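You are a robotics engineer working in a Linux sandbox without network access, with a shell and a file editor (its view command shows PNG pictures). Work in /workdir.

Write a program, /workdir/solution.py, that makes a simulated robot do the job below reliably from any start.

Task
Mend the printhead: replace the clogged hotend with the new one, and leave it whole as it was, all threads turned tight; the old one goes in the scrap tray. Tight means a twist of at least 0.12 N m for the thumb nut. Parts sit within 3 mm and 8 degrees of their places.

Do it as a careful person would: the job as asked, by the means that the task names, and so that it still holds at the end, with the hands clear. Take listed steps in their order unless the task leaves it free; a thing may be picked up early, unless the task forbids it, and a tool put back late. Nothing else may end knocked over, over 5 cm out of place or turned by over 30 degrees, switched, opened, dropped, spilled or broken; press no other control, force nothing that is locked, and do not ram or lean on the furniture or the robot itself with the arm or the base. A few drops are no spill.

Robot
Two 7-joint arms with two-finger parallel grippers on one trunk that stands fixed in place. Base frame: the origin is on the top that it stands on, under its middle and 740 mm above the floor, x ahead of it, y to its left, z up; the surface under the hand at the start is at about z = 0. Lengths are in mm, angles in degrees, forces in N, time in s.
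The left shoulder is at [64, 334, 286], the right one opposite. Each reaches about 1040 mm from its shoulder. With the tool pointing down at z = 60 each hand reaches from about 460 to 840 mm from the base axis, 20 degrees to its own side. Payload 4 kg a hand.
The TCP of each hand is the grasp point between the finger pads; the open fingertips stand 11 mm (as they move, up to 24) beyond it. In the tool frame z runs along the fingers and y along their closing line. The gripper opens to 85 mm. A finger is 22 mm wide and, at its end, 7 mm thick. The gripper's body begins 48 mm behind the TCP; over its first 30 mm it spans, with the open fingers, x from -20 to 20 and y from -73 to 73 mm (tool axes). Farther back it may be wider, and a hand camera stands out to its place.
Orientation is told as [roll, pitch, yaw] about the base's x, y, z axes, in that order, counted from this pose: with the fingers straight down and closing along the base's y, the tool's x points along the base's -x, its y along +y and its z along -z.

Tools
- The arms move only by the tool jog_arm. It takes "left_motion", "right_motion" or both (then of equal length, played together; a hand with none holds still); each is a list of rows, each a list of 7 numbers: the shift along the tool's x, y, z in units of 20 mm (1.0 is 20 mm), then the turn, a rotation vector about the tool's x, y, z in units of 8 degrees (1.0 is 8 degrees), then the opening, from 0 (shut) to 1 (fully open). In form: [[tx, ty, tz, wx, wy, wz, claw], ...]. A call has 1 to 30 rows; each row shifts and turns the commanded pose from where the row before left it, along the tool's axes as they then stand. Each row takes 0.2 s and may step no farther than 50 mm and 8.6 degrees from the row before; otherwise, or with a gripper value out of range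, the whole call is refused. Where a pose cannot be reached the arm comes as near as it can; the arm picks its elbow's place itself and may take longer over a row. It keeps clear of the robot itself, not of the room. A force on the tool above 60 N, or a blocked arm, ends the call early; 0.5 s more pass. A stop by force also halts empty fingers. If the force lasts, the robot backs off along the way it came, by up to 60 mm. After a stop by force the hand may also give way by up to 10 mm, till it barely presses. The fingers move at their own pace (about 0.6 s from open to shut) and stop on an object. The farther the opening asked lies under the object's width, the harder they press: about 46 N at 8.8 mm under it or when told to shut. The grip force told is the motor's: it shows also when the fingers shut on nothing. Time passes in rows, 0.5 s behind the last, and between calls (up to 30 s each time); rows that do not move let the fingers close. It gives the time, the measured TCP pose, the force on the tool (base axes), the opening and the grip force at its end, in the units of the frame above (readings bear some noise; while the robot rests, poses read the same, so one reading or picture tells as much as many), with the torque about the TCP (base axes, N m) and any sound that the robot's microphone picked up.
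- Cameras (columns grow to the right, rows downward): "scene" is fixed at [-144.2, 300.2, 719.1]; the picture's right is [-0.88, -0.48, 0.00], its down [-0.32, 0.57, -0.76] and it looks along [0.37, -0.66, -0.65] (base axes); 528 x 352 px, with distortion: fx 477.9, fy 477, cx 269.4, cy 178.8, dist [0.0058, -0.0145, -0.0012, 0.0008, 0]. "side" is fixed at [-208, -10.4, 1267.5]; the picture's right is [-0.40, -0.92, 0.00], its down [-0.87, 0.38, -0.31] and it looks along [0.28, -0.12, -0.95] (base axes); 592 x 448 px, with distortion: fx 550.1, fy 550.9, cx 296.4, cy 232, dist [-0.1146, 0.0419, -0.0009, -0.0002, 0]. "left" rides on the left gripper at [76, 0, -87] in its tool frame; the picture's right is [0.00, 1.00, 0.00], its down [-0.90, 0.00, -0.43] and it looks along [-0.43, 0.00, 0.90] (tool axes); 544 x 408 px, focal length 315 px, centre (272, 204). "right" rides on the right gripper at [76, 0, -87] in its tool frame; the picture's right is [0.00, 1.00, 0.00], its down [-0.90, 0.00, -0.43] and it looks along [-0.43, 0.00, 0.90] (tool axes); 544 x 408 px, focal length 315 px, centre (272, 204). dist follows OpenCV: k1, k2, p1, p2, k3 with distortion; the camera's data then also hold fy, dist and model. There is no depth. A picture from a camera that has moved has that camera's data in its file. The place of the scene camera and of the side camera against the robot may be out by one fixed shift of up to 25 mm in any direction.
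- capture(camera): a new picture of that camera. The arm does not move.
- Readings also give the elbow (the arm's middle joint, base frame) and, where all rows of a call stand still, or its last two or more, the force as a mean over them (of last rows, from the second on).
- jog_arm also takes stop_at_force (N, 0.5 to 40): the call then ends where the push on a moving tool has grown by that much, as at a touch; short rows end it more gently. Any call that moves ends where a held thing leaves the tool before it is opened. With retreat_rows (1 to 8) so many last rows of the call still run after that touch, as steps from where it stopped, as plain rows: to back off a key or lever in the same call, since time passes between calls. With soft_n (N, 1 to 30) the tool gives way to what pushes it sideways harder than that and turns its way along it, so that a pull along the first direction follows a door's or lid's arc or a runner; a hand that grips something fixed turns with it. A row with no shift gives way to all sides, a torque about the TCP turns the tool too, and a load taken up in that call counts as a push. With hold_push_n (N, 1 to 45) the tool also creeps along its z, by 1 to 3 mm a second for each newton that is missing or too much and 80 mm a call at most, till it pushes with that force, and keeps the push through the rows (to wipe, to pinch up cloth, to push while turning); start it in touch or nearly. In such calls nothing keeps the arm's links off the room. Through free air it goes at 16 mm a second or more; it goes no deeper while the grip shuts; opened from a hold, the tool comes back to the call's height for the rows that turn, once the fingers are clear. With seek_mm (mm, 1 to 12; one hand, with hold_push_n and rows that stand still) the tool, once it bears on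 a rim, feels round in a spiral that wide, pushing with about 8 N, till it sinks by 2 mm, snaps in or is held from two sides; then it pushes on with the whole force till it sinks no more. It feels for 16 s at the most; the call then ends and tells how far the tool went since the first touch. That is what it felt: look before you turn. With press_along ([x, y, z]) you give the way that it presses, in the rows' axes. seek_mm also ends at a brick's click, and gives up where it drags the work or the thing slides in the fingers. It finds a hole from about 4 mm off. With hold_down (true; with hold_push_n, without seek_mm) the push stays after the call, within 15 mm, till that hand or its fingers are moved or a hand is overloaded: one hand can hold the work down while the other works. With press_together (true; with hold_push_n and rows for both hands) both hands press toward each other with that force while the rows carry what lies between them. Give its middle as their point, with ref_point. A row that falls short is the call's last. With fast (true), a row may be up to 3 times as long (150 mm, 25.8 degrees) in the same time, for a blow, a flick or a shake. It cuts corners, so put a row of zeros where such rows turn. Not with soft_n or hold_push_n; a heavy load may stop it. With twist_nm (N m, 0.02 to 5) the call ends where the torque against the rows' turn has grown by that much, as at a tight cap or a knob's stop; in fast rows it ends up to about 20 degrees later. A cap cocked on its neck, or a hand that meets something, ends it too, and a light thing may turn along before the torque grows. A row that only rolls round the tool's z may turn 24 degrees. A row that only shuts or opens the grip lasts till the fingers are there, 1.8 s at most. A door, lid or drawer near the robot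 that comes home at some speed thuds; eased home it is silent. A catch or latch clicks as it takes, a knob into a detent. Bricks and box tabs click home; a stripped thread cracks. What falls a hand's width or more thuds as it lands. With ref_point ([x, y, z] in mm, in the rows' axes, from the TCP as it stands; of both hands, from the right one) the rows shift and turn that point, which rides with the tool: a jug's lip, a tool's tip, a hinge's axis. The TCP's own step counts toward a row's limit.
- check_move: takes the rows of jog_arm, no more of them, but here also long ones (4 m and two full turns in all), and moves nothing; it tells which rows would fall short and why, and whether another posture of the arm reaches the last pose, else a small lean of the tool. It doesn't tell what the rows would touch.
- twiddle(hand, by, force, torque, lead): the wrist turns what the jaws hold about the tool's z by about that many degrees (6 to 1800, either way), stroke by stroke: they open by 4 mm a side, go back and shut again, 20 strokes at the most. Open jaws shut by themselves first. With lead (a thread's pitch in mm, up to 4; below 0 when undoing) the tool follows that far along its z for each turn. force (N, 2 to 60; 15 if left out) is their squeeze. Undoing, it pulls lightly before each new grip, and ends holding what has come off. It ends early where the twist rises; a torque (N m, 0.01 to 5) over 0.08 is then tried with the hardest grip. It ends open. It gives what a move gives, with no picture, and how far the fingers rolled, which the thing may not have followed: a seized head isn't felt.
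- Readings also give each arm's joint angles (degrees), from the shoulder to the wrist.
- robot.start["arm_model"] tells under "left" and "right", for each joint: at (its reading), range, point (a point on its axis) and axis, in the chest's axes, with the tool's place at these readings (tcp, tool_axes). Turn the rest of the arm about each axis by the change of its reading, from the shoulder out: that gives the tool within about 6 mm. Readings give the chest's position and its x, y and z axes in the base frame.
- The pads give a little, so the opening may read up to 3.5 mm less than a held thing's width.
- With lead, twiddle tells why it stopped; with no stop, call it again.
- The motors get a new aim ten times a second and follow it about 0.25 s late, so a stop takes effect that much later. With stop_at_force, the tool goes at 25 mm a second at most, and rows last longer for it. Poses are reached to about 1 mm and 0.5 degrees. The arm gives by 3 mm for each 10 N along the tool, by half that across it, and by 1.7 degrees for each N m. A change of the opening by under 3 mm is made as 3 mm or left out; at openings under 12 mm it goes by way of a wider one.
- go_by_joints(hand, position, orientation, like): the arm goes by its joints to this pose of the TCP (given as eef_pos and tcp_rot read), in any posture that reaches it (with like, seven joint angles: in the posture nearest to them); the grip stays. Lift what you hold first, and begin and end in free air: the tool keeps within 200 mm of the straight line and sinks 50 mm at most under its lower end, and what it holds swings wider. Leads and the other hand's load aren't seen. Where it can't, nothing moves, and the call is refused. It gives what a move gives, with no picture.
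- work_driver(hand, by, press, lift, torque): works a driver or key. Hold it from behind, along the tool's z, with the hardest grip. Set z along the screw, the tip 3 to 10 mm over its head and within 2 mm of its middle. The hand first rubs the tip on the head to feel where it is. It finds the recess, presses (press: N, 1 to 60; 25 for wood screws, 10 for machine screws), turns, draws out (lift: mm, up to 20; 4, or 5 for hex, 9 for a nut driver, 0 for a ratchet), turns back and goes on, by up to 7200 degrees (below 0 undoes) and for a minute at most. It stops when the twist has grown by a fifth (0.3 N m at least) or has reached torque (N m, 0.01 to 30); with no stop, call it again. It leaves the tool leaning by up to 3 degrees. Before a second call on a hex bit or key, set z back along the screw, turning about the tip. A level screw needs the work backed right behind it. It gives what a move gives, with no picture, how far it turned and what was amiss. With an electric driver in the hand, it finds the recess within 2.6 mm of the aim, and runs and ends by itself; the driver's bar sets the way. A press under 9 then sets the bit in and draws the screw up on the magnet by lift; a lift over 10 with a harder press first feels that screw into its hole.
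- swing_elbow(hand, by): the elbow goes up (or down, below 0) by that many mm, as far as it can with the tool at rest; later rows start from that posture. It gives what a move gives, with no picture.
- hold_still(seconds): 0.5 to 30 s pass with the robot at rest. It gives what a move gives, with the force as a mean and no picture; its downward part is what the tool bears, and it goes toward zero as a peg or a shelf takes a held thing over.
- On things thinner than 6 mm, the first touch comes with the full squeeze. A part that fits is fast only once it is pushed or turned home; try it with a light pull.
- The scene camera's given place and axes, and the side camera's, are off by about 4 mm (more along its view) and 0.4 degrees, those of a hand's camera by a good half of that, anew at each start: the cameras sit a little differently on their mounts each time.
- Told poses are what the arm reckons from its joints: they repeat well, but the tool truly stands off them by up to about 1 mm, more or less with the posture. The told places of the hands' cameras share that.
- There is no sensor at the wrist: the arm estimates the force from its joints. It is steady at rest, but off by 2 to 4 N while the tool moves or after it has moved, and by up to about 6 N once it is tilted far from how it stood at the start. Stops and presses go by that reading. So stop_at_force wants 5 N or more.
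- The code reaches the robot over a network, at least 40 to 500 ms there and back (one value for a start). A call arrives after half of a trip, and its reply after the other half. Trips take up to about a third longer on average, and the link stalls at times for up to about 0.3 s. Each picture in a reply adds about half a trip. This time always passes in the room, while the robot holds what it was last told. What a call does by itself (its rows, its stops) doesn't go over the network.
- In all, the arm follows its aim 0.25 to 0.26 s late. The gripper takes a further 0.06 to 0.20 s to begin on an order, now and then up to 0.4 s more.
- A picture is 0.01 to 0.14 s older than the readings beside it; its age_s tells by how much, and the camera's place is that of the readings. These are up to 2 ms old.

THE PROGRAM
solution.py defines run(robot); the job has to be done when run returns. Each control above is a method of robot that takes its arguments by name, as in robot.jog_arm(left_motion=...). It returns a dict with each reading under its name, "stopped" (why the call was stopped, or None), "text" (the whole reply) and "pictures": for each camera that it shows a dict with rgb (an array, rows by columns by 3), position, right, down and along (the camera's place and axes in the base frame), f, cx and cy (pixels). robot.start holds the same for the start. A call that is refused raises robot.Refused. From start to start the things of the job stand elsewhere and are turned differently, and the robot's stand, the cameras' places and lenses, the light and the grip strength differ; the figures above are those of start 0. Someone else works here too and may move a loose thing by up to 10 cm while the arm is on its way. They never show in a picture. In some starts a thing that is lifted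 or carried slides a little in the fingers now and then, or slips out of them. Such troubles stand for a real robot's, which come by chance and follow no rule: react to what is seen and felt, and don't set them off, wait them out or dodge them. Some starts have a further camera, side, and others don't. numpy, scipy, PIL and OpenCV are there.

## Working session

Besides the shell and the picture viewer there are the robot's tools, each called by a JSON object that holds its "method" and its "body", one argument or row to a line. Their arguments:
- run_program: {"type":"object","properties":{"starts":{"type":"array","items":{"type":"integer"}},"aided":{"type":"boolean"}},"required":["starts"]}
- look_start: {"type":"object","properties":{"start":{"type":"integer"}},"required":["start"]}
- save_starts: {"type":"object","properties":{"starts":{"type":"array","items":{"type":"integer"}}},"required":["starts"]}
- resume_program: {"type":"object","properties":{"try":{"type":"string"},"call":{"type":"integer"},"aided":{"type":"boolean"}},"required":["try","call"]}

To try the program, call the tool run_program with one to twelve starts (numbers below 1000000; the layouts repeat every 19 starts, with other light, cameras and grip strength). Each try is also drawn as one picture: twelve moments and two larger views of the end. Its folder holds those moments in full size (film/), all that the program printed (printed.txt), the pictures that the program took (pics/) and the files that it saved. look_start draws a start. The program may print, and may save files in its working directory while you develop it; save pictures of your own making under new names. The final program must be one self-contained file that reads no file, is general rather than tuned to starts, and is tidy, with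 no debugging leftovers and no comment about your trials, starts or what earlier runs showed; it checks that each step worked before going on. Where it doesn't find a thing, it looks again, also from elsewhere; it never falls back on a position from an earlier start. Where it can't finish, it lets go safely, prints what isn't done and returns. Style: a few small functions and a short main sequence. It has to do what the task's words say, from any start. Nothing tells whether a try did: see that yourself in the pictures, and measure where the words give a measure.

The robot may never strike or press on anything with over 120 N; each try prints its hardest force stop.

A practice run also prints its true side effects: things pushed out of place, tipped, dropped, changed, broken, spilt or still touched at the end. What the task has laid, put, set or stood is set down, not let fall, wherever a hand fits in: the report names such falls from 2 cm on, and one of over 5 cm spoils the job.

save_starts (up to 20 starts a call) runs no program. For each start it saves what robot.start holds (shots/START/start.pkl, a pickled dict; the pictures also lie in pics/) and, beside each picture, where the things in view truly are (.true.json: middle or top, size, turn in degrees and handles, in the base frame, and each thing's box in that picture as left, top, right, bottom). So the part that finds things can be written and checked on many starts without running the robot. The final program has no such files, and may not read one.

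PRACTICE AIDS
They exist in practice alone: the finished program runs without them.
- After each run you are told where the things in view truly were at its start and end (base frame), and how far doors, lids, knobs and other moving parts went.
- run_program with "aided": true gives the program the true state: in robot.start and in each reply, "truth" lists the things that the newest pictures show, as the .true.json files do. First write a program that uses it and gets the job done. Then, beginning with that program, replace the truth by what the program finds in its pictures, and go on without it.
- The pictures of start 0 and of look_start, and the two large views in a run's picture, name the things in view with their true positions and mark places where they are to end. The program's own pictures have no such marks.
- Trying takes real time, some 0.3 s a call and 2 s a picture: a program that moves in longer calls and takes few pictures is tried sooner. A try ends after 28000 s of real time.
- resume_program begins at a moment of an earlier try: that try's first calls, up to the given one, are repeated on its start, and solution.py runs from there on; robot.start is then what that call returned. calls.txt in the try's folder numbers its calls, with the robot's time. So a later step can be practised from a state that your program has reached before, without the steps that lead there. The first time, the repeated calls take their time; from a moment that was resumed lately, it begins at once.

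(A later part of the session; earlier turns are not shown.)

View /workdir/v/a.png

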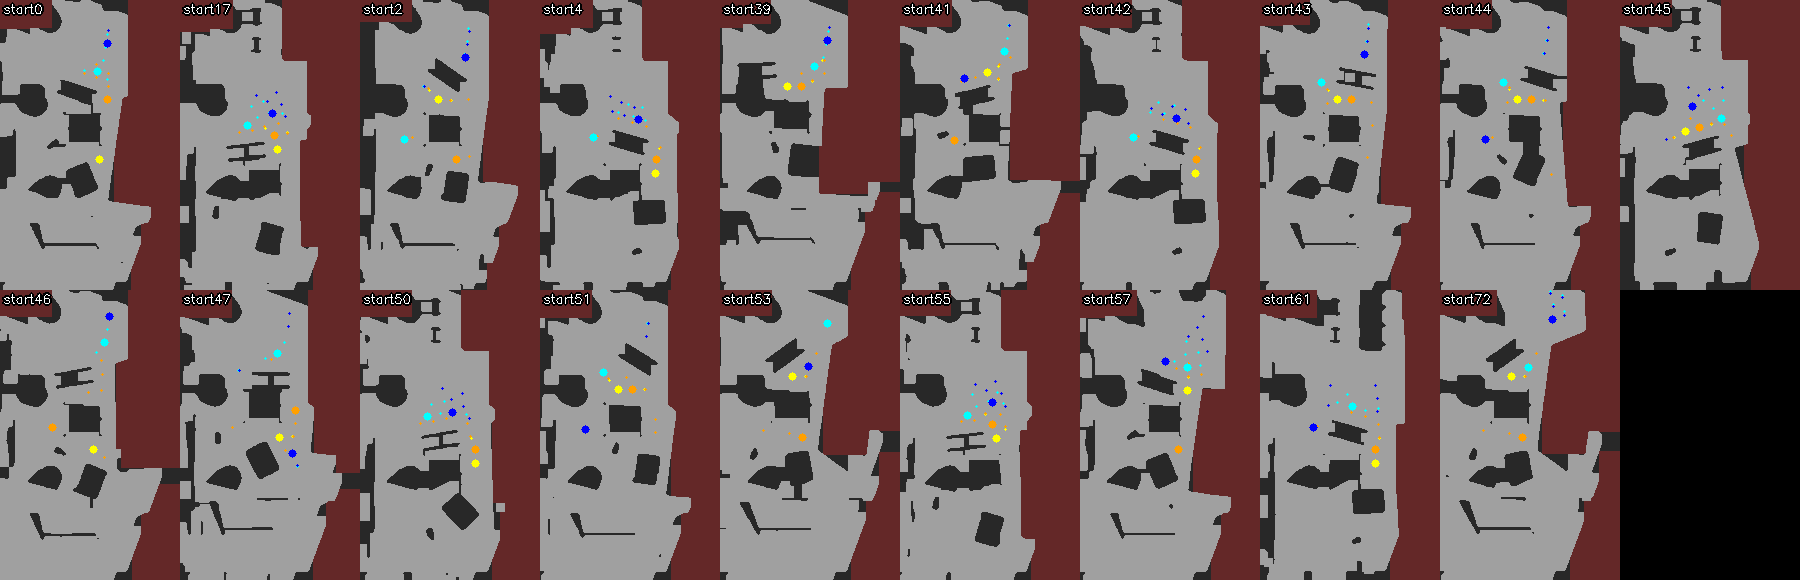

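```bash
cd /workdir; ls; wc -l src/*; cat dev/mk.sh; cat src/a_geometry.py src/b_things.py
```

```text
dev
pics
runs
shots
solution.py
src
start0
v
   80 src/a_geometry.py
  127 src/b_things.py
  255 src/c_vision.py
  144 src/d_arm.py
  493 src/e_job.py
 1099 total
cd /workdir; cat src/*.py > dev/sol.py
case $1 in truth) cat dev/sol.py dev/aid.py dev/truthsee.py;; spy) cat dev/sol.py dev/aid.py;; *) cat dev/sol.py;; esac > solution.py
python -m pyflakes solution.py 2>/dev/null | head; python -c "import solution" && rm -f log.txt
"""Replaces the printhead's clogged hotend.

Lengths are in mm and angles in degrees. A pose is a 4 x 4 matrix in the base frame. A part's frame lies at the middle
of its underside, x along its length; the fingers close along its y. The printhead's frame lies on the table under the
middle of the fan cover, x towards the extruder.
"""
import itertools
from contextlib import suppress
from dataclasses import dataclass, field
from functools import cached_property, partial

import cv2
import numpy as np
from numpy.linalg import inv, norm
from scipy.optimize import minimize
from scipy.spatial.transform import Rotation


class Mishap(Exception):
    """A step went wrong in a way that another try may put right."""


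class Stuck(Exception):
    """The job cannot be finished."""


# ---------------------------------------------------------------- poses

def shift(x=0.0, y=0.0, z=0.0):
    pose = np.eye(4)
    pose[:3, 3] = x, y, z
    return pose


def turn(axes, degrees):
    pose = np.eye(4)
    pose[:3, :3] = Rotation.from_euler(axes, degrees, degrees=True).as_matrix()
    return pose


def flat(x, y, z, yaw):
    return shift(x, y, z) @ turn("z", yaw)


def apply(pose, points):
    """The points moved by one pose, or by each of a stack of poses."""
    return points @ pose[..., :3, :3].swapaxes(-1, -2) + pose[..., None, :3, 3]


def rotvec(pose):
    return Rotation.from_matrix(pose[:3, :3]).as_rotvec(degrees=True)


def apart(a, b):
    """Distance and angle between two poses."""
    return norm(a[:3, 3] - b[:3, 3]), norm(rotvec(inv(a) @ b))


def nearest(poses, pose):
    """The index of the pose that is turned most like this one."""
    return int(np.argmin([apart(pose, other)[1] for other in poses]))


def heading(pose):
    return np.degrees(np.arctan2(pose[1, 0], pose[0, 0]))


def wrap(degrees):
    return (degrees + 180) % 360 - 180


def spaced(line):
    """Points a millimetre apart along a line."""
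    along = np.r_[0, np.cumsum(norm(np.diff(line, axis=0), axis=1))]
    return np.transpose([np.interp(np.arange(0, along[-1] - 0.5), along, axis) for axis in line.T])


DOWN = turn("x", 180)  # fingers down, the camera on the +x side


# ---------------------------------------------------------------- the things

@dataclass(frozen=True)
class Face:
    """A level rectangle with rounded corners on a part; a circle where the corners meet."""
    length: float
    width: float
    z: float
    corner: float
    colour: str = ""
    x: float = 0.0
    inner: float = 0.0     # its colour begins this far from its middle

    def rim(self, grown=0.0, z=None):
        """Points a millimetre apart along its edge, or along a line that much farther out."""
        angles = np.radians(np.repeat([0, 90, 180, 270], 16) + np.tile(np.linspace(0.1, 89.9, 16), 4))[np.r_[:64, 0]]
        outward = np.c_[np.cos(angles), np.sin(angles)]
        loop = np.sign(outward) * (np.array([self.length, self.width]) / 2 - self.corner) + (self.corner + grown) * outward
        return spaced(np.c_[loop + (self.x, 0), np.full(65, self.z if z is None else z)])

    def spots(self):
        """Points spread over the face, well inside its rim."""
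        half = np.array([self.length, self.width]) / 2
        points = np.array(list(itertools.product(np.linspace(-1, 1, 9), np.linspace(-1, 1, 7)))) * (half - 1.5)
        beyond = norm(np.maximum(abs(points) - half + self.corner, 0), axis=1) - max(self.corner - 1.4, 0)
        points = points[(beyond <= 0) & (norm(points, axis=1) >= self.inner)]
        return np.c_[points + (self.x, 0), np.full(len(points), self.z)]


@dataclass(frozen=True)
class Shape:
    faces: tuple           # the top of its body first
    holes: tuple = ()
    opening: float = 0.0   # of the fingers on their way past it
    margin: float = 0.0    # the fingertips stay this far above its underside
    slack: float = 0.0     # if the hand comes down to within this of its seat, it has gone in

    @property
    def size(self):
        return self.faces[0].length, self.faces[0].width, self.faces[0].z

    @property
    def round(self):
        return self.faces[0].length == 2 * self.faces[0].corner

    @property
    def symmetric(self):
        return len(self.faces) == 1


NUT = Shape((Face(18, 18, 11, 9, "yellow", inner=4),), (Face(5.5, 5.5, 11, 2.75),), opening=28, margin=2, slack=5.5)
COVER = Shape((Face(88, 46, 12, 3, "teal", inner=21),), (Face(38, 38, 12, 19),), opening=58, margin=2, slack=12)
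CLAMP = Shape((Face(84, 30, 5, 3, "black", inner=13),), (Face(16, 16, 5, 0.5),), opening=42, margin=1, slack=12)
NEW_HOTEND, OLD_HOTEND = (
    Shape((Face(26, 22, 14, 0.5, sink), Face(11.5, 16, 13, 0.5, block, x=-23)), opening=29, margin=5.5, slack=1.5)
    for sink, block in (("red", "silver"), ("finned", "burnt")))
TRAY = Shape((Face(120, 90, 22, 8, "yellow"),))

STUD_Y = 34         # the studs stand this far to either side of the printhead's middle
HOTEND_SEAT, CLAMP_SEAT, COVER_SEAT, NUT_SEAT = 36, 50, 55, 67   # heights above the table
NUT_TRAVEL = 4.8    # a nut that is off its thread rests this far above its seat
PITCH = 0.8         # of the thread
TIGHT = 0.12        # N m
TRAY_FLOOR = 4
LEAFLET_SLOPE, LEAFLET_TOP = np.radians(63), 265
HEAD_BOXES = (      # x, y and z ranges: board, plate, feed block, extruder
    ((-65, 104), (-75, 75), (0, 10)), ((-25, 88), (-44, 44), (0, 36)),
    ((21, 48), (-8, 8), (0, 50)), ((48, 92), (-21, 21), (0, 80)))


@dataclass(eq=False)
class Part:
    name: str
    shape: Shape
    seat: np.ndarray = None    # its place in the printhead's frame
    pose: np.ndarray = None    # where it was last seen
    turned: float = 0.0        # how far a nut has been turned down its thread
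    tried: list = field(default_factory=list)   # grasps that have failed


def solid(pose, x, y, z, radius=0.0):
    """An obstacle: a box of these ranges in the pose's frame, swollen by the radius."""
    low, high = np.array([x, y, z], float).T
    return inv(pose @ shift(*(low + high) / 2)), (high - low) / 2, radius


def part_solid(part, top=None):
    length, width, height = part.shape.size
    return solid(part.pose, (-length / 2, length / 2), (-width / 2, width / 2), (0, top or height))


def distance_to(obstacle, points):
    frame, half, radius = obstacle
    beyond = np.abs(points @ frame[:3, :3].T + frame[:3, 3]) - half
    return norm(np.maximum(beyond, 0), axis=-1) + np.minimum(beyond.max(-1), 0) - radius


# ---------------------------------------------------------------- the hand's build

FULL_OPEN = 85.0
WRIST = 309.5                 # from the wrist joint to the TCP
SHOULDER_Z = 286
WRIST_RANGE = (250, 725)      # the wrist's distance from the shoulder
MAST = np.array([-25.0, 0.0])


def fingertip(gap):
    """How far the fingertips stand beyond the TCP."""
    return np.interp(gap, (0, 18, 30, 46, 60, 85), (23.9, 24.1, 23.6, 21.7, 19.0, 11.1))


def hand_balls(gap):
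    """Balls that fill the hand and the wrist: rows of x, y, z and radius in the tool frame."""
    half, tip = gap / 2, fingertip(gap)
    finger = [(7, half + 3.5, tip - 4, 3.5), (-7, half + 3.5, tip - 4, 3.5), (0, half + 7, tip - 25, 9),
              (0, half + 20, tip - 55, 17), (0, 42 + gap / 8, -65, 20)]
    body = [(0, 0, -90, 40), (80, 0, -100, 24)] + [(0, 0, -z, 46) for z in (140, 195, 250, WRIST)]
    return np.array(finger + [(x, -y, z, r) for x, y, z, r in finger] + body)


def grasp(shape, yaw, pitch=0, roll=0):
    """The tool's pose in the part's frame. Pitch leans it about the closing line, roll across that."""
    dip = 10 * abs(np.sin(np.radians(pitch))) + (shape.opening / 2 + 3) * abs(np.sin(np.radians(roll)))
    lean = turn("ZYX", (yaw, pitch, roll))
    return shift(z=shape.margin + 4 + dip) @ lean @ shift(z=fingertip(shape.size[1]) - 4) @ DOWN
```

```bash
cd /workdir; cat src/c_vision.py
```

```text
# ---------------------------------------------------------------- pictures

CAMERA = shift(76, 0, -87) @ turn("y", -25.5) @ turn("z", 90)   # in the tool frame: x right, y down, z along the view
CELL = 4
TABLE = np.dstack(np.meshgrid(np.arange(-140.0, 580, CELL), np.arange(-740.0, 420, CELL), 0.0))
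LIKE_ENOUGH = 0.5


def ramp(value, zero, one):
    return np.clip((value - zero) / (one - zero), 0, 1)


def blurred(image, sigma):
    return cv2.GaussianBlur(image, (0, 0), sigma)


def sample(image, pixels):
    """The image between its pixels; 0 beyond its border."""
    count = pixels.size // 2
    rows = np.resize(pixels.astype(np.float32), (count // 1024 + 1, 1024, 2))
    values = cv2.remap(image, rows, None, cv2.INTER_LINEAR)
    return values.reshape(-1, *image.shape[2:])[:count].reshape(pixels.shape[:-1] + image.shape[2:])


def climb(merit, start, step=1.0):
    """Where a function has its nearby maximum."""
    simplex = start + step * np.eye(len(start) + 1, len(start))
    return minimize(lambda x: -merit(x), start, method="Nelder-Mead", options=dict(initial_simplex=simplex, xatol=0.03)).x


class View:
    """One picture of a hand's camera, with the fingers and the ignored parts blanked out."""

    def __init__(self, picture, gap, error, ignored=()):
        self.picture, self.gap, self.error, self.ignored = picture, gap, error, ignored
        self.rgb = picture["rgb"].astype(np.float32)
        told = shift(*picture["position"])
        told[:3, :3] = Rotation.from_matrix([picture[axis] for axis in ("right", "down", "along")]).as_matrix().T
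        self.camera = told @ inv(CAMERA) @ shift(*error) @ CAMERA

    def pixels(self, points, camera=None):
        camera = self.camera if camera is None else camera
        local = (points - camera[:3, 3]) @ camera[:3, :3]
        scale = self.picture["f"] / np.maximum(local[..., 2:], 1)
        return local[..., :2] * scale + [self.picture["cx"] - 0.5, self.picture["cy"] - 0.5]

    def at(self, image, points):
        return sample(image, self.pixels(points))

    @cached_property
    def clear(self):
        mask = np.ones(self.rgb.shape[:2], np.float32)
        half, tip = self.gap / 2, fingertip(self.gap)
        finger = np.array([(12, half - 2, tip + 1), (-12, half - 2, tip + 1), (12, half + 12, tip), (-20, half - 4, -40),
                           (20, half + 36, tip - 45), (20, 85, -70), (20, half - 4, -60), (-20, 85, -70)])
        blanks = [self.pixels(finger * [1, side, 1], shift(*self.error) @ CAMERA) for side in (1, -1)]
        blanks += [self.pixels(apply(part.pose, self.silhouette(part.shape, part.pose, 3))) for part in self.ignored]
        for corners in blanks:
            cv2.fillConvexPoly(mask, cv2.convexHull(corners.astype(np.int32)), 0)
        mask[-30:] = 0
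        return mask

    def silhouette(self, shape, pose, grown=0.0):
        """The corners of a part's outline in this picture, in the part's frame."""
        body = np.vstack([shape.faces[0].rim(grown, z) for z in (0, shape.size[2])])
        return body[cv2.convexHull(self.pixels(apply(pose, body)).astype(np.float32), returnPoints=False)[:, 0]]

    @cached_property
    def colours(self):
        """How much each pixel is of each colour, from 0 to 1."""
        red, green, blue = blurred(self.rgb, 0.9).transpose(2, 0, 1) + 8
        warmth, yellowness, light = np.log(red / green), np.log(green / blue), (red + green + blue) / 3
        neutral = ramp(abs(warmth + 0.04), 0.22, 0.13) * ramp(abs(yellowness + 0.04), 0.34, 0.22)
        grain = blurred(abs(np.log(light / blurred(light, 2))), 2.5)
        warm = (warmth > 0.05) & (yellowness > 0.2) & (light > 60)
        wood_warmth, wood_yellowness, wood_light = (np.median(one[warm]) for one in (warmth, yellowness, light))
        gleaming = ramp(green, 210, 230) * ramp(yellowness, 0.1, 0.2) * ramp(warmth, 0.16, 0.1)
        colours = dict(
            teal=ramp(warmth, -0.18, -0.4),
            red=ramp(warmth, 0.42, 0.7) * ramp(yellowness, 0.55, 0.4),
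            yellow=np.maximum(ramp(yellowness - wood_yellowness, 0.13, 0.27) * ramp(warmth, 0.75, 0.6), gleaming),
            black=neutral * ramp(light, 105, 70),
            silver=neutral * ramp(light, 50, 70),
            finned=neutral * ramp(grain, 0.02, 0.045) * ramp(cv2.morphologyEx(light, cv2.MORPH_CLOSE, np.ones((5, 5))), 50, 70),
            burnt=np.maximum(ramp(light, 100, 75), ramp(warmth, 0.38, 0.5)),
            wood=((abs(warmth - wood_warmth) < 0.17) & (light > 0.4 * wood_light)
                  & (yellowness > wood_yellowness / 2) & (yellowness < wood_yellowness + 0.3)))
        return {name: (share * self.clear).astype(np.float32) for name, share in colours.items()}

    @cached_property
    def tones(self):
        return blurred(np.sqrt(self.rgb + 8), 0.8)


def camera_error(views):
    """How far the camera sits off its nominal place on the hand, from where it shows the fully open fingers."""
    half, tip = views[0].gap / 2, fingertip(FULL_OPEN)
    edges = np.array([  # two ends and a point on the darker side
        ((-11, 0, -7), (-11, 0, -34), (0, 0, -11)), ((-6, 0, 0), (6, 0, 0), (0, 0, -11)),
        ((11, 1.45, -5), (11, 1.45, -35), (0, 0, -11)), ((11, 6.6, -12), (11, 6.6, -35), (11, 20, -11)),
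        ((11, 1.5, -3.55), (11, 6, -3.55), (11, 3, -11)), ((11, 2, -37.3), (11, 6, -37.3), (11, 3, -61))]) + (0, half, tip)
    edges = np.concatenate([edges, edges * (1, -1, 1)])
    grey = np.sqrt(np.mean([view.rgb.mean(axis=2) for view in views], axis=0))
    coarse, fine = (np.dstack(np.gradient(blurred(grey, sigma))[::-1]) for sigma in (2.5, 1.0))

    def contrast(error, slope):
        a, b, dark = views[0].pixels(edges, shift(*error) @ CAMERA).transpose(1, 0, 2)
        across = (b - a)[:, ::-1] * (1, -1) / norm(b - a, axis=1, keepdims=True)
        across *= np.sign(((a - dark) * across).sum(axis=1, keepdims=True))
        return (sample(slope, np.linspace(a, b, 20)) * across).sum() / 20

    tries = np.array(list(itertools.product(range(-6, 7, 2), range(-6, 7, 2), range(-8, 9, 2))), float)
    error = max(tries, key=lambda error: contrast(error, coarse))
    for slope in (coarse, fine):
        error = climb(lambda error: contrast(error, slope), error)
    return error


def wide(cells, size):
    """Those of the table's cells that make up patches at least this wide."""
    return cv2.morphologyEx(cells.astype(np.uint8), cv2.MORPH_OPEN, np.ones((size // CELL | 1,) * 2)) > 0


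def distance_from(cells):
    return cv2.distanceTransform((~cells).astype(np.uint8), cv2.DIST_L2, 5) * CELL


def bare_table(views):
    """Which cells of the table are bare, each judged by the nearest view."""
    bare = np.array([view.at(view.colours["wood"], TABLE) > 0.6 for view in views])
    distance = [norm(TABLE - view.camera[:3, 3], axis=-1) + 1e4 * (view.at(view.clear, TABLE) < 1) for view in views]
    chosen = np.take_along_axis(bare, np.argmin(distance, axis=0)[None], axis=0)[0] & (np.min(distance, axis=0) < 1e4)
    return wide(cv2.medianBlur(chosen.astype(np.uint8), 3), 36)


class Leaflet:
    """The tall card that leans back behind the work. What the pictures do not show is taken for part of it."""

    def __init__(self, bare):
        cells = wide(~bare, 160)
        self.distance = distance_from(cells) - distance_from(~cells)

    def rise(self, tools, opening, margin):
        """How far each tool pose has to rise for the hand to pass it by the margin."""
        balls = hand_balls(opening)
        centres, radii = apply(tools, balls[:, :3]), balls[:, 3] + margin
        distance = sample(self.distance, (centres[..., :2] - TABLE[0, 0, :2]) / CELL)
        needed = np.minimum(radii / np.cos(LEAFLET_SLOPE) - distance * np.tan(LEAFLET_SLOPE), LEAFLET_TOP + radii)
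        return np.maximum(needed - centres[..., 2], 0).max(axis=1)


# ---------------------------------------------------------------- finding a part in pictures

def likeness(view, shape, poses):
    """For each pose: how well the part's faces show their colours, and how little of its colour lies around it."""
    def share(image, points):
        pixels = view.pixels(apply(poses, points))
        return sample(image, pixels).sum(axis=-1) / np.maximum(sample(view.clear, pixels).sum(axis=-1), 0.6 * len(points))

    faces = [share(view.colours[face.colour], face.spots()) for face in shape.faces]
    top = shape.faces[0]
    rims = (top.rim(7, z)[::round(top.length / 7)] for z in (0, top.z))
    beside = np.minimum(*(view.at(view.colours[top.colour], apply(poses, rim)) for rim in rims))
    return np.prod(faces, axis=0) ** (1 / len(faces)) - beside.mean(axis=-1)


def edge_points(view, shape, pose):
    """Points on the part's visible edges, in its frame, and the direction across each edge in the picture."""
    corners = view.silhouette(shape, pose)
    loops = [spaced(np.vstack([corners, corners[:1]]))] + [face.rim() for face in shape.faces + shape.holes]
    pixels = [view.pixels(apply(pose, loop)) for loop in loops]
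    along = np.vstack([np.roll(loop, -1, axis=0) - np.roll(loop, 1, axis=0) for loop in pixels])
    points, across = np.vstack(loops), along[:, ::-1] * (1, -1) / (norm(along, axis=1, keepdims=True) + 1e-9)
    seen = view.at(view.clear, apply(pose, points)) > 0.99
    return points[seen], across[seen]


def around(pose, shape, reach):
    """Poses like this one: shifted by up to the reach, and turned by up to twice as many degrees."""
    yaws = [0] if shape.round else np.linspace(-2 * reach, 2 * reach, 13)
    poses = np.tile([pose @ turn("z", yaw) for yaw in yaws], ((2 * reach + 1) ** 2, 1, 1, 1))
    poses[..., :2, 3] += np.array(list(itertools.product(range(-reach, reach + 1), repeat=2)))[:, None]
    return poses.reshape(-1, 4, 4)


def refine(views, shape, pose):
    """Shifts and turns the pose until the part's edges lie on those in the pictures."""
    def contrast(poses):
        total = 0.0
        for view, points, across in edges:
            pixels = view.pixels(apply(poses, points))
            tone, colour = (sample(image, pixels + width * across) - sample(image, pixels - width * across)
                            for image in (view.tones, view.colours[shape.faces[0].colour]))
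            total += (np.log1p(2 * norm(tone, axis=-1)) + abs(colour)).sum(axis=-1)
        return total

    def moved(change):
        return pose @ flat(*change[:2], 0, 0 if shape.round else change[2])

    for width, reach in ((2.0, 6), (1.0, 0)):
        edges = [(view, *edge_points(view, shape, pose)) for view in views]
        poses = around(pose, shape, reach)
        pose = poses[contrast(poses).argmax()]
        pose = moved(climb(lambda change: contrast(moved(change)), np.zeros(2 if shape.round else 3), step=0.7))
    return pose


def follow(view, shape, pose):
    """The pose of a part that lies about there, or None."""
    poses = around(pose, shape, 8)
    scores = likeness(view, shape, poses)
    if scores.max() < LIKE_ENOUGH:
        return None
    tied = poses[scores > scores.max() - 0.03].mean(axis=0)
    return refine([view], shape, flat(*tied[:3, 3], heading(tied)))


def sightings(view, shape, ground):
    """Poses of what looks like such a part. The ground gives its height on each cell of the table, or nan."""
    top = shape.faces[0]
    places = TABLE + np.nan_to_num(ground)[..., None] * (0, 0, 1)
    coloured = view.at(view.colours[top.colour], places + (0, 0, top.z))
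    inner, outer = (cv2.blur(coloured, (round(size / CELL) | 1,) * 2) for size in (top.width, 1.5 * top.length))
    merit = np.where((inner > 0.25) & np.isfinite(ground), inner - outer, 0)
    places = places.reshape(-1, 3)[np.argsort(-merit, axis=None)[:np.clip((merit > 0.05).sum(), 1, 600)]]
    yaws = [0] if shape.round else range(0, 180 if shape.symmetric else 360, 12)
    poses = np.tile([turn("z", yaw) for yaw in yaws], (len(places), 1, 1))
    poses[:, :3, 3] = np.repeat(places, len(yaws), axis=0)
    scores, found = likeness(view, shape, poses), []
    while len(found) < 4 and scores.max() > LIKE_ENOUGH - 0.15:
        best = poses[scores.argmax()]
        found.append(follow(view, shape, best))
        scores[norm(poses[:, :3, 3] - best[:3, 3], axis=1) < top.width] = 0
    return [pose for pose in found if pose is not None]


def sight(views, shape, ground):
    """The pose on which the pictures agree best, or None."""
    poses = [pose for view in views for pose in sightings(view, shape, ground)]
    if not poses:
        return None
    scores = np.array([likeness(view, shape, np.array(poses)) for view in views])
    best = (np.maximum(scores, 0) ** 2).sum(axis=0).argmax()
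    showing = [view for view, score in zip(views, scores[:, best]) if score > LIKE_ENOUGH]
    return refine(showing, shape, poses[best]) if showing else None


def find_head(views):
    """The printhead's pose: the fan cover gives its place, the extruder hides the wood on one side of it."""
    cover = sight(views, COVER, np.full(TABLE.shape[:2], COVER_SEAT))
    if cover is None:
        return None
    extruder = Face(36, 36, 80, 3, x=70).spots()
    return min((flat(*cover[:2, 3], 0, heading(cover) + yaw) for yaw in (90, -90)),
               key=lambda head: sum(view.at(view.colours["wood"], apply(head, extruder)).sum() for view in views))
```

```bash
cd /workdir; cat src/d_arm.py
```

```text
# ---------------------------------------------------------------- one arm

TRAVEL_Z = 125   # the TCP's least height on the way: what hangs from it clears the printhead


def above(pose, z=TRAVEL_Z):
    return shift(z=max(0.0, z - pose[2, 3])) @ pose


class Arm:
    """Moves one arm. Ways run in polar coordinates about its base, so that they never wind up the last joint."""

    def __init__(self, robot, side, hub, rest, lookouts):
        self.robot, self.side = robot, side
        self.base = np.add(robot.start["arm_model"][side]["point"][0], robot.start["chest position"])[:2]
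        self.hub = self.polar(shift(*hub, 0) @ DOWN)[:2]   # free air in which to turn the hand
        self.rest = flat(*rest) @ DOWN
        self.lookouts = [flat(*place) @ DOWN for place in lookouts]
        self.camera_error, self.leaflet = np.zeros(3), None
        self.read(robot.start)
        self.aim, self.opening = self.tcp, FULL_OPEN

    def read(self, reply):
        side = self.side
        self.tcp = shift(*reply[f"{side}_eef_pos"]) @ turn("xyz", reply[f"{side}_tcp_rot"]) @ turn("y", 180)
        self.gap, self.twist = reply[f"{side}_finger_gap"], reply[f"{side}_ft_torque"][2]
        self.stopped = reply["stopped"]

    def polar(self, pose):
        """Radius, bearing, height, two leans and the spin, which is 0 with the camera facing away from the base."""
        x, y = pose[:2, 3] - self.base
        bearing = np.degrees(np.arctan2(y, x))
        angles = Rotation.from_matrix((turn("z", -bearing) @ pose @ DOWN)[:3, :3]).as_euler("XYZ", degrees=True)
        return np.array([np.hypot(x, y), bearing, pose[2, 3], *angles])

    def from_polar(self, q):
        return flat(*self.base, q[2], q[1]) @ shift(q[0]) @ turn("XYZ", q[3:]) @ DOWN

    def steps(self, way, stride=35, swing=8.3):
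        """Poses from the present aim along the way, at most a stride and a swing apart."""
        poses, a = [], self.polar(self.aim)
        for b in map(self.polar, way):
            if abs(wrap(b[5] - a[5])) < 45:
                b[5] = a[5] + wrap(b[5] - a[5])
            probes = [self.from_polar(q) for q in np.linspace(a, b, 9)]
            need = 8 * max(max(np.divide(apart(*pair), (stride, swing))) for pair in zip(probes, probes[1:]))
            poses += [self.from_polar(q) for q in np.linspace(a, b, int(np.ceil(need - 1e-3)) + 1)[1:]]
            a = b
        return poses or [self.aim]

    def rows(self, poses, opening):
        moves = [inv(a) @ b for a, b in zip([self.aim] + poses, poses)]
        rows = [np.r_[move[:3, 3] / 20, rotvec(move) / 8, opening / FULL_OPEN].round(5).tolist() for move in moves]
        return {f"{self.side}_motion": rows}

    def can_follow(self, way, opening):
        poses = self.steps(way)
        poses = poses[::len(poses) // -30][::-1]   # thinned out to 30 at most, with the last one kept
        try:
            return "every row is in reach" in self.robot.check_move(**self.rows(poses, opening))["text"]
        except self.robot.Refused:
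            return False

    def play(self, poses, **options):
        """Runs through the poses; tells whether that went to the end."""
        for first in range(0, len(poses), 30):
            chunk = poses[first:first + 30]
            self.read(self.robot.jog_arm(**self.rows(chunk, self.opening), **options))
            if self.stopped or np.any(np.greater(apart(self.tcp, chunk[-1]), (7, 4))):
                self.aim = self.tcp
                return False
            self.aim = chunk[-1]
        return True

    def move(self, goal):
        """A short move through free air."""
        if not self.play(self.steps([goal])):
            raise Mishap(f"the {self.side} arm did not arrive ({self.stopped or 'it fell short'})")

    def route(self, goal, opening):
        """A way up, across and down to the goal that keeps clear of the robot and the leaflet, or None."""
        start, end = above(self.aim), above(goal)
        high = max(start[2, 3], end[2, 3])
        by_hub = [self.from_polar(np.r_[self.hub, self.polar(pose)[2:]]) for pose in (start, end)]
        inward, outward = (self.from_polar(np.r_[self.hub[0], self.polar(pose)[1:]]) for pose in (start, end))
        ways = ([above(start, high), above(end, high), end], [start, *by_hub, end],
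                [start, inward, *by_hub, outward, end])
        for way in ways:
            passing = np.array([above(pose) for pose in self.steps(way)])
            rise = self.leaflet.rise(passing, opening, margin=30).max() if self.leaflet else 0
            way = [shift(z=rise) @ pose for pose in way] + [end]
            if self.can_follow(way + [goal], opening):
                return way
        return None

    def approach(self, goal, opening=None):
        """Goes to the goal or, if that lies low, to the travel height over it."""
        opening = self.opening if opening is None else opening
        for _ in range(3):
            way = self.route(goal, opening)
            if way is None:
                break
            self.opening = opening
            if self.play(self.steps(way)):
                return
            if self.stopped:
                raise Mishap(f"the {self.side} arm was stopped ({self.stopped})")
        raise Mishap(f"the {self.side} arm finds no way")

    def feel_to(self, goal, force=7):
        """Moves gently towards the goal until the tool is there or meets something; tells how much is left."""
        near = shift(z=np.clip(self.aim[2, 3] - goal[2, 3], 0, 12)) @ goal
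        if self.play(self.steps([near], 5, 2), stop_at_force=force + 1):
            self.play(self.steps([goal], 2, 2), stop_at_force=force)
        return apart(self.tcp, goal)[0]

    def come_down(self, goal):
        """Feels its way to a grasp; tells whether it got there."""
        for _ in range(3):
            if self.feel_to(goal) < 1.6:
                return True
            self.aim = self.tcp
        return apart(self.tcp, goal)[0] < 2.5

    def trim(self):
        """After a move through free air: takes out what presses have left between the aim and the tool."""
        if apart(self.tcp, self.aim)[0] > 1.4:
            aim, self.aim = self.aim, self.tcp
            self.play(self.steps([aim]))

    def set_fingers(self, opening):
        self.opening = opening
        self.play([self.aim])

    def by_joints(self, pose, joints):
        angles = Rotation.from_matrix((pose @ turn("y", 180))[:3, :3]).as_euler("xyz", degrees=True)
        self.read(self.robot.go_by_joints(hand=self.side, position=pose[:3, 3].tolist(),
                                          orientation=angles.tolist(), like=list(joints)))
        self.aim = self.tcp

    def look(self):
        self.trim()
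        self.play([self.aim])
        return View(self.robot.capture(camera=self.side)["pictures"][self.side], self.gap, self.camera_error)
```

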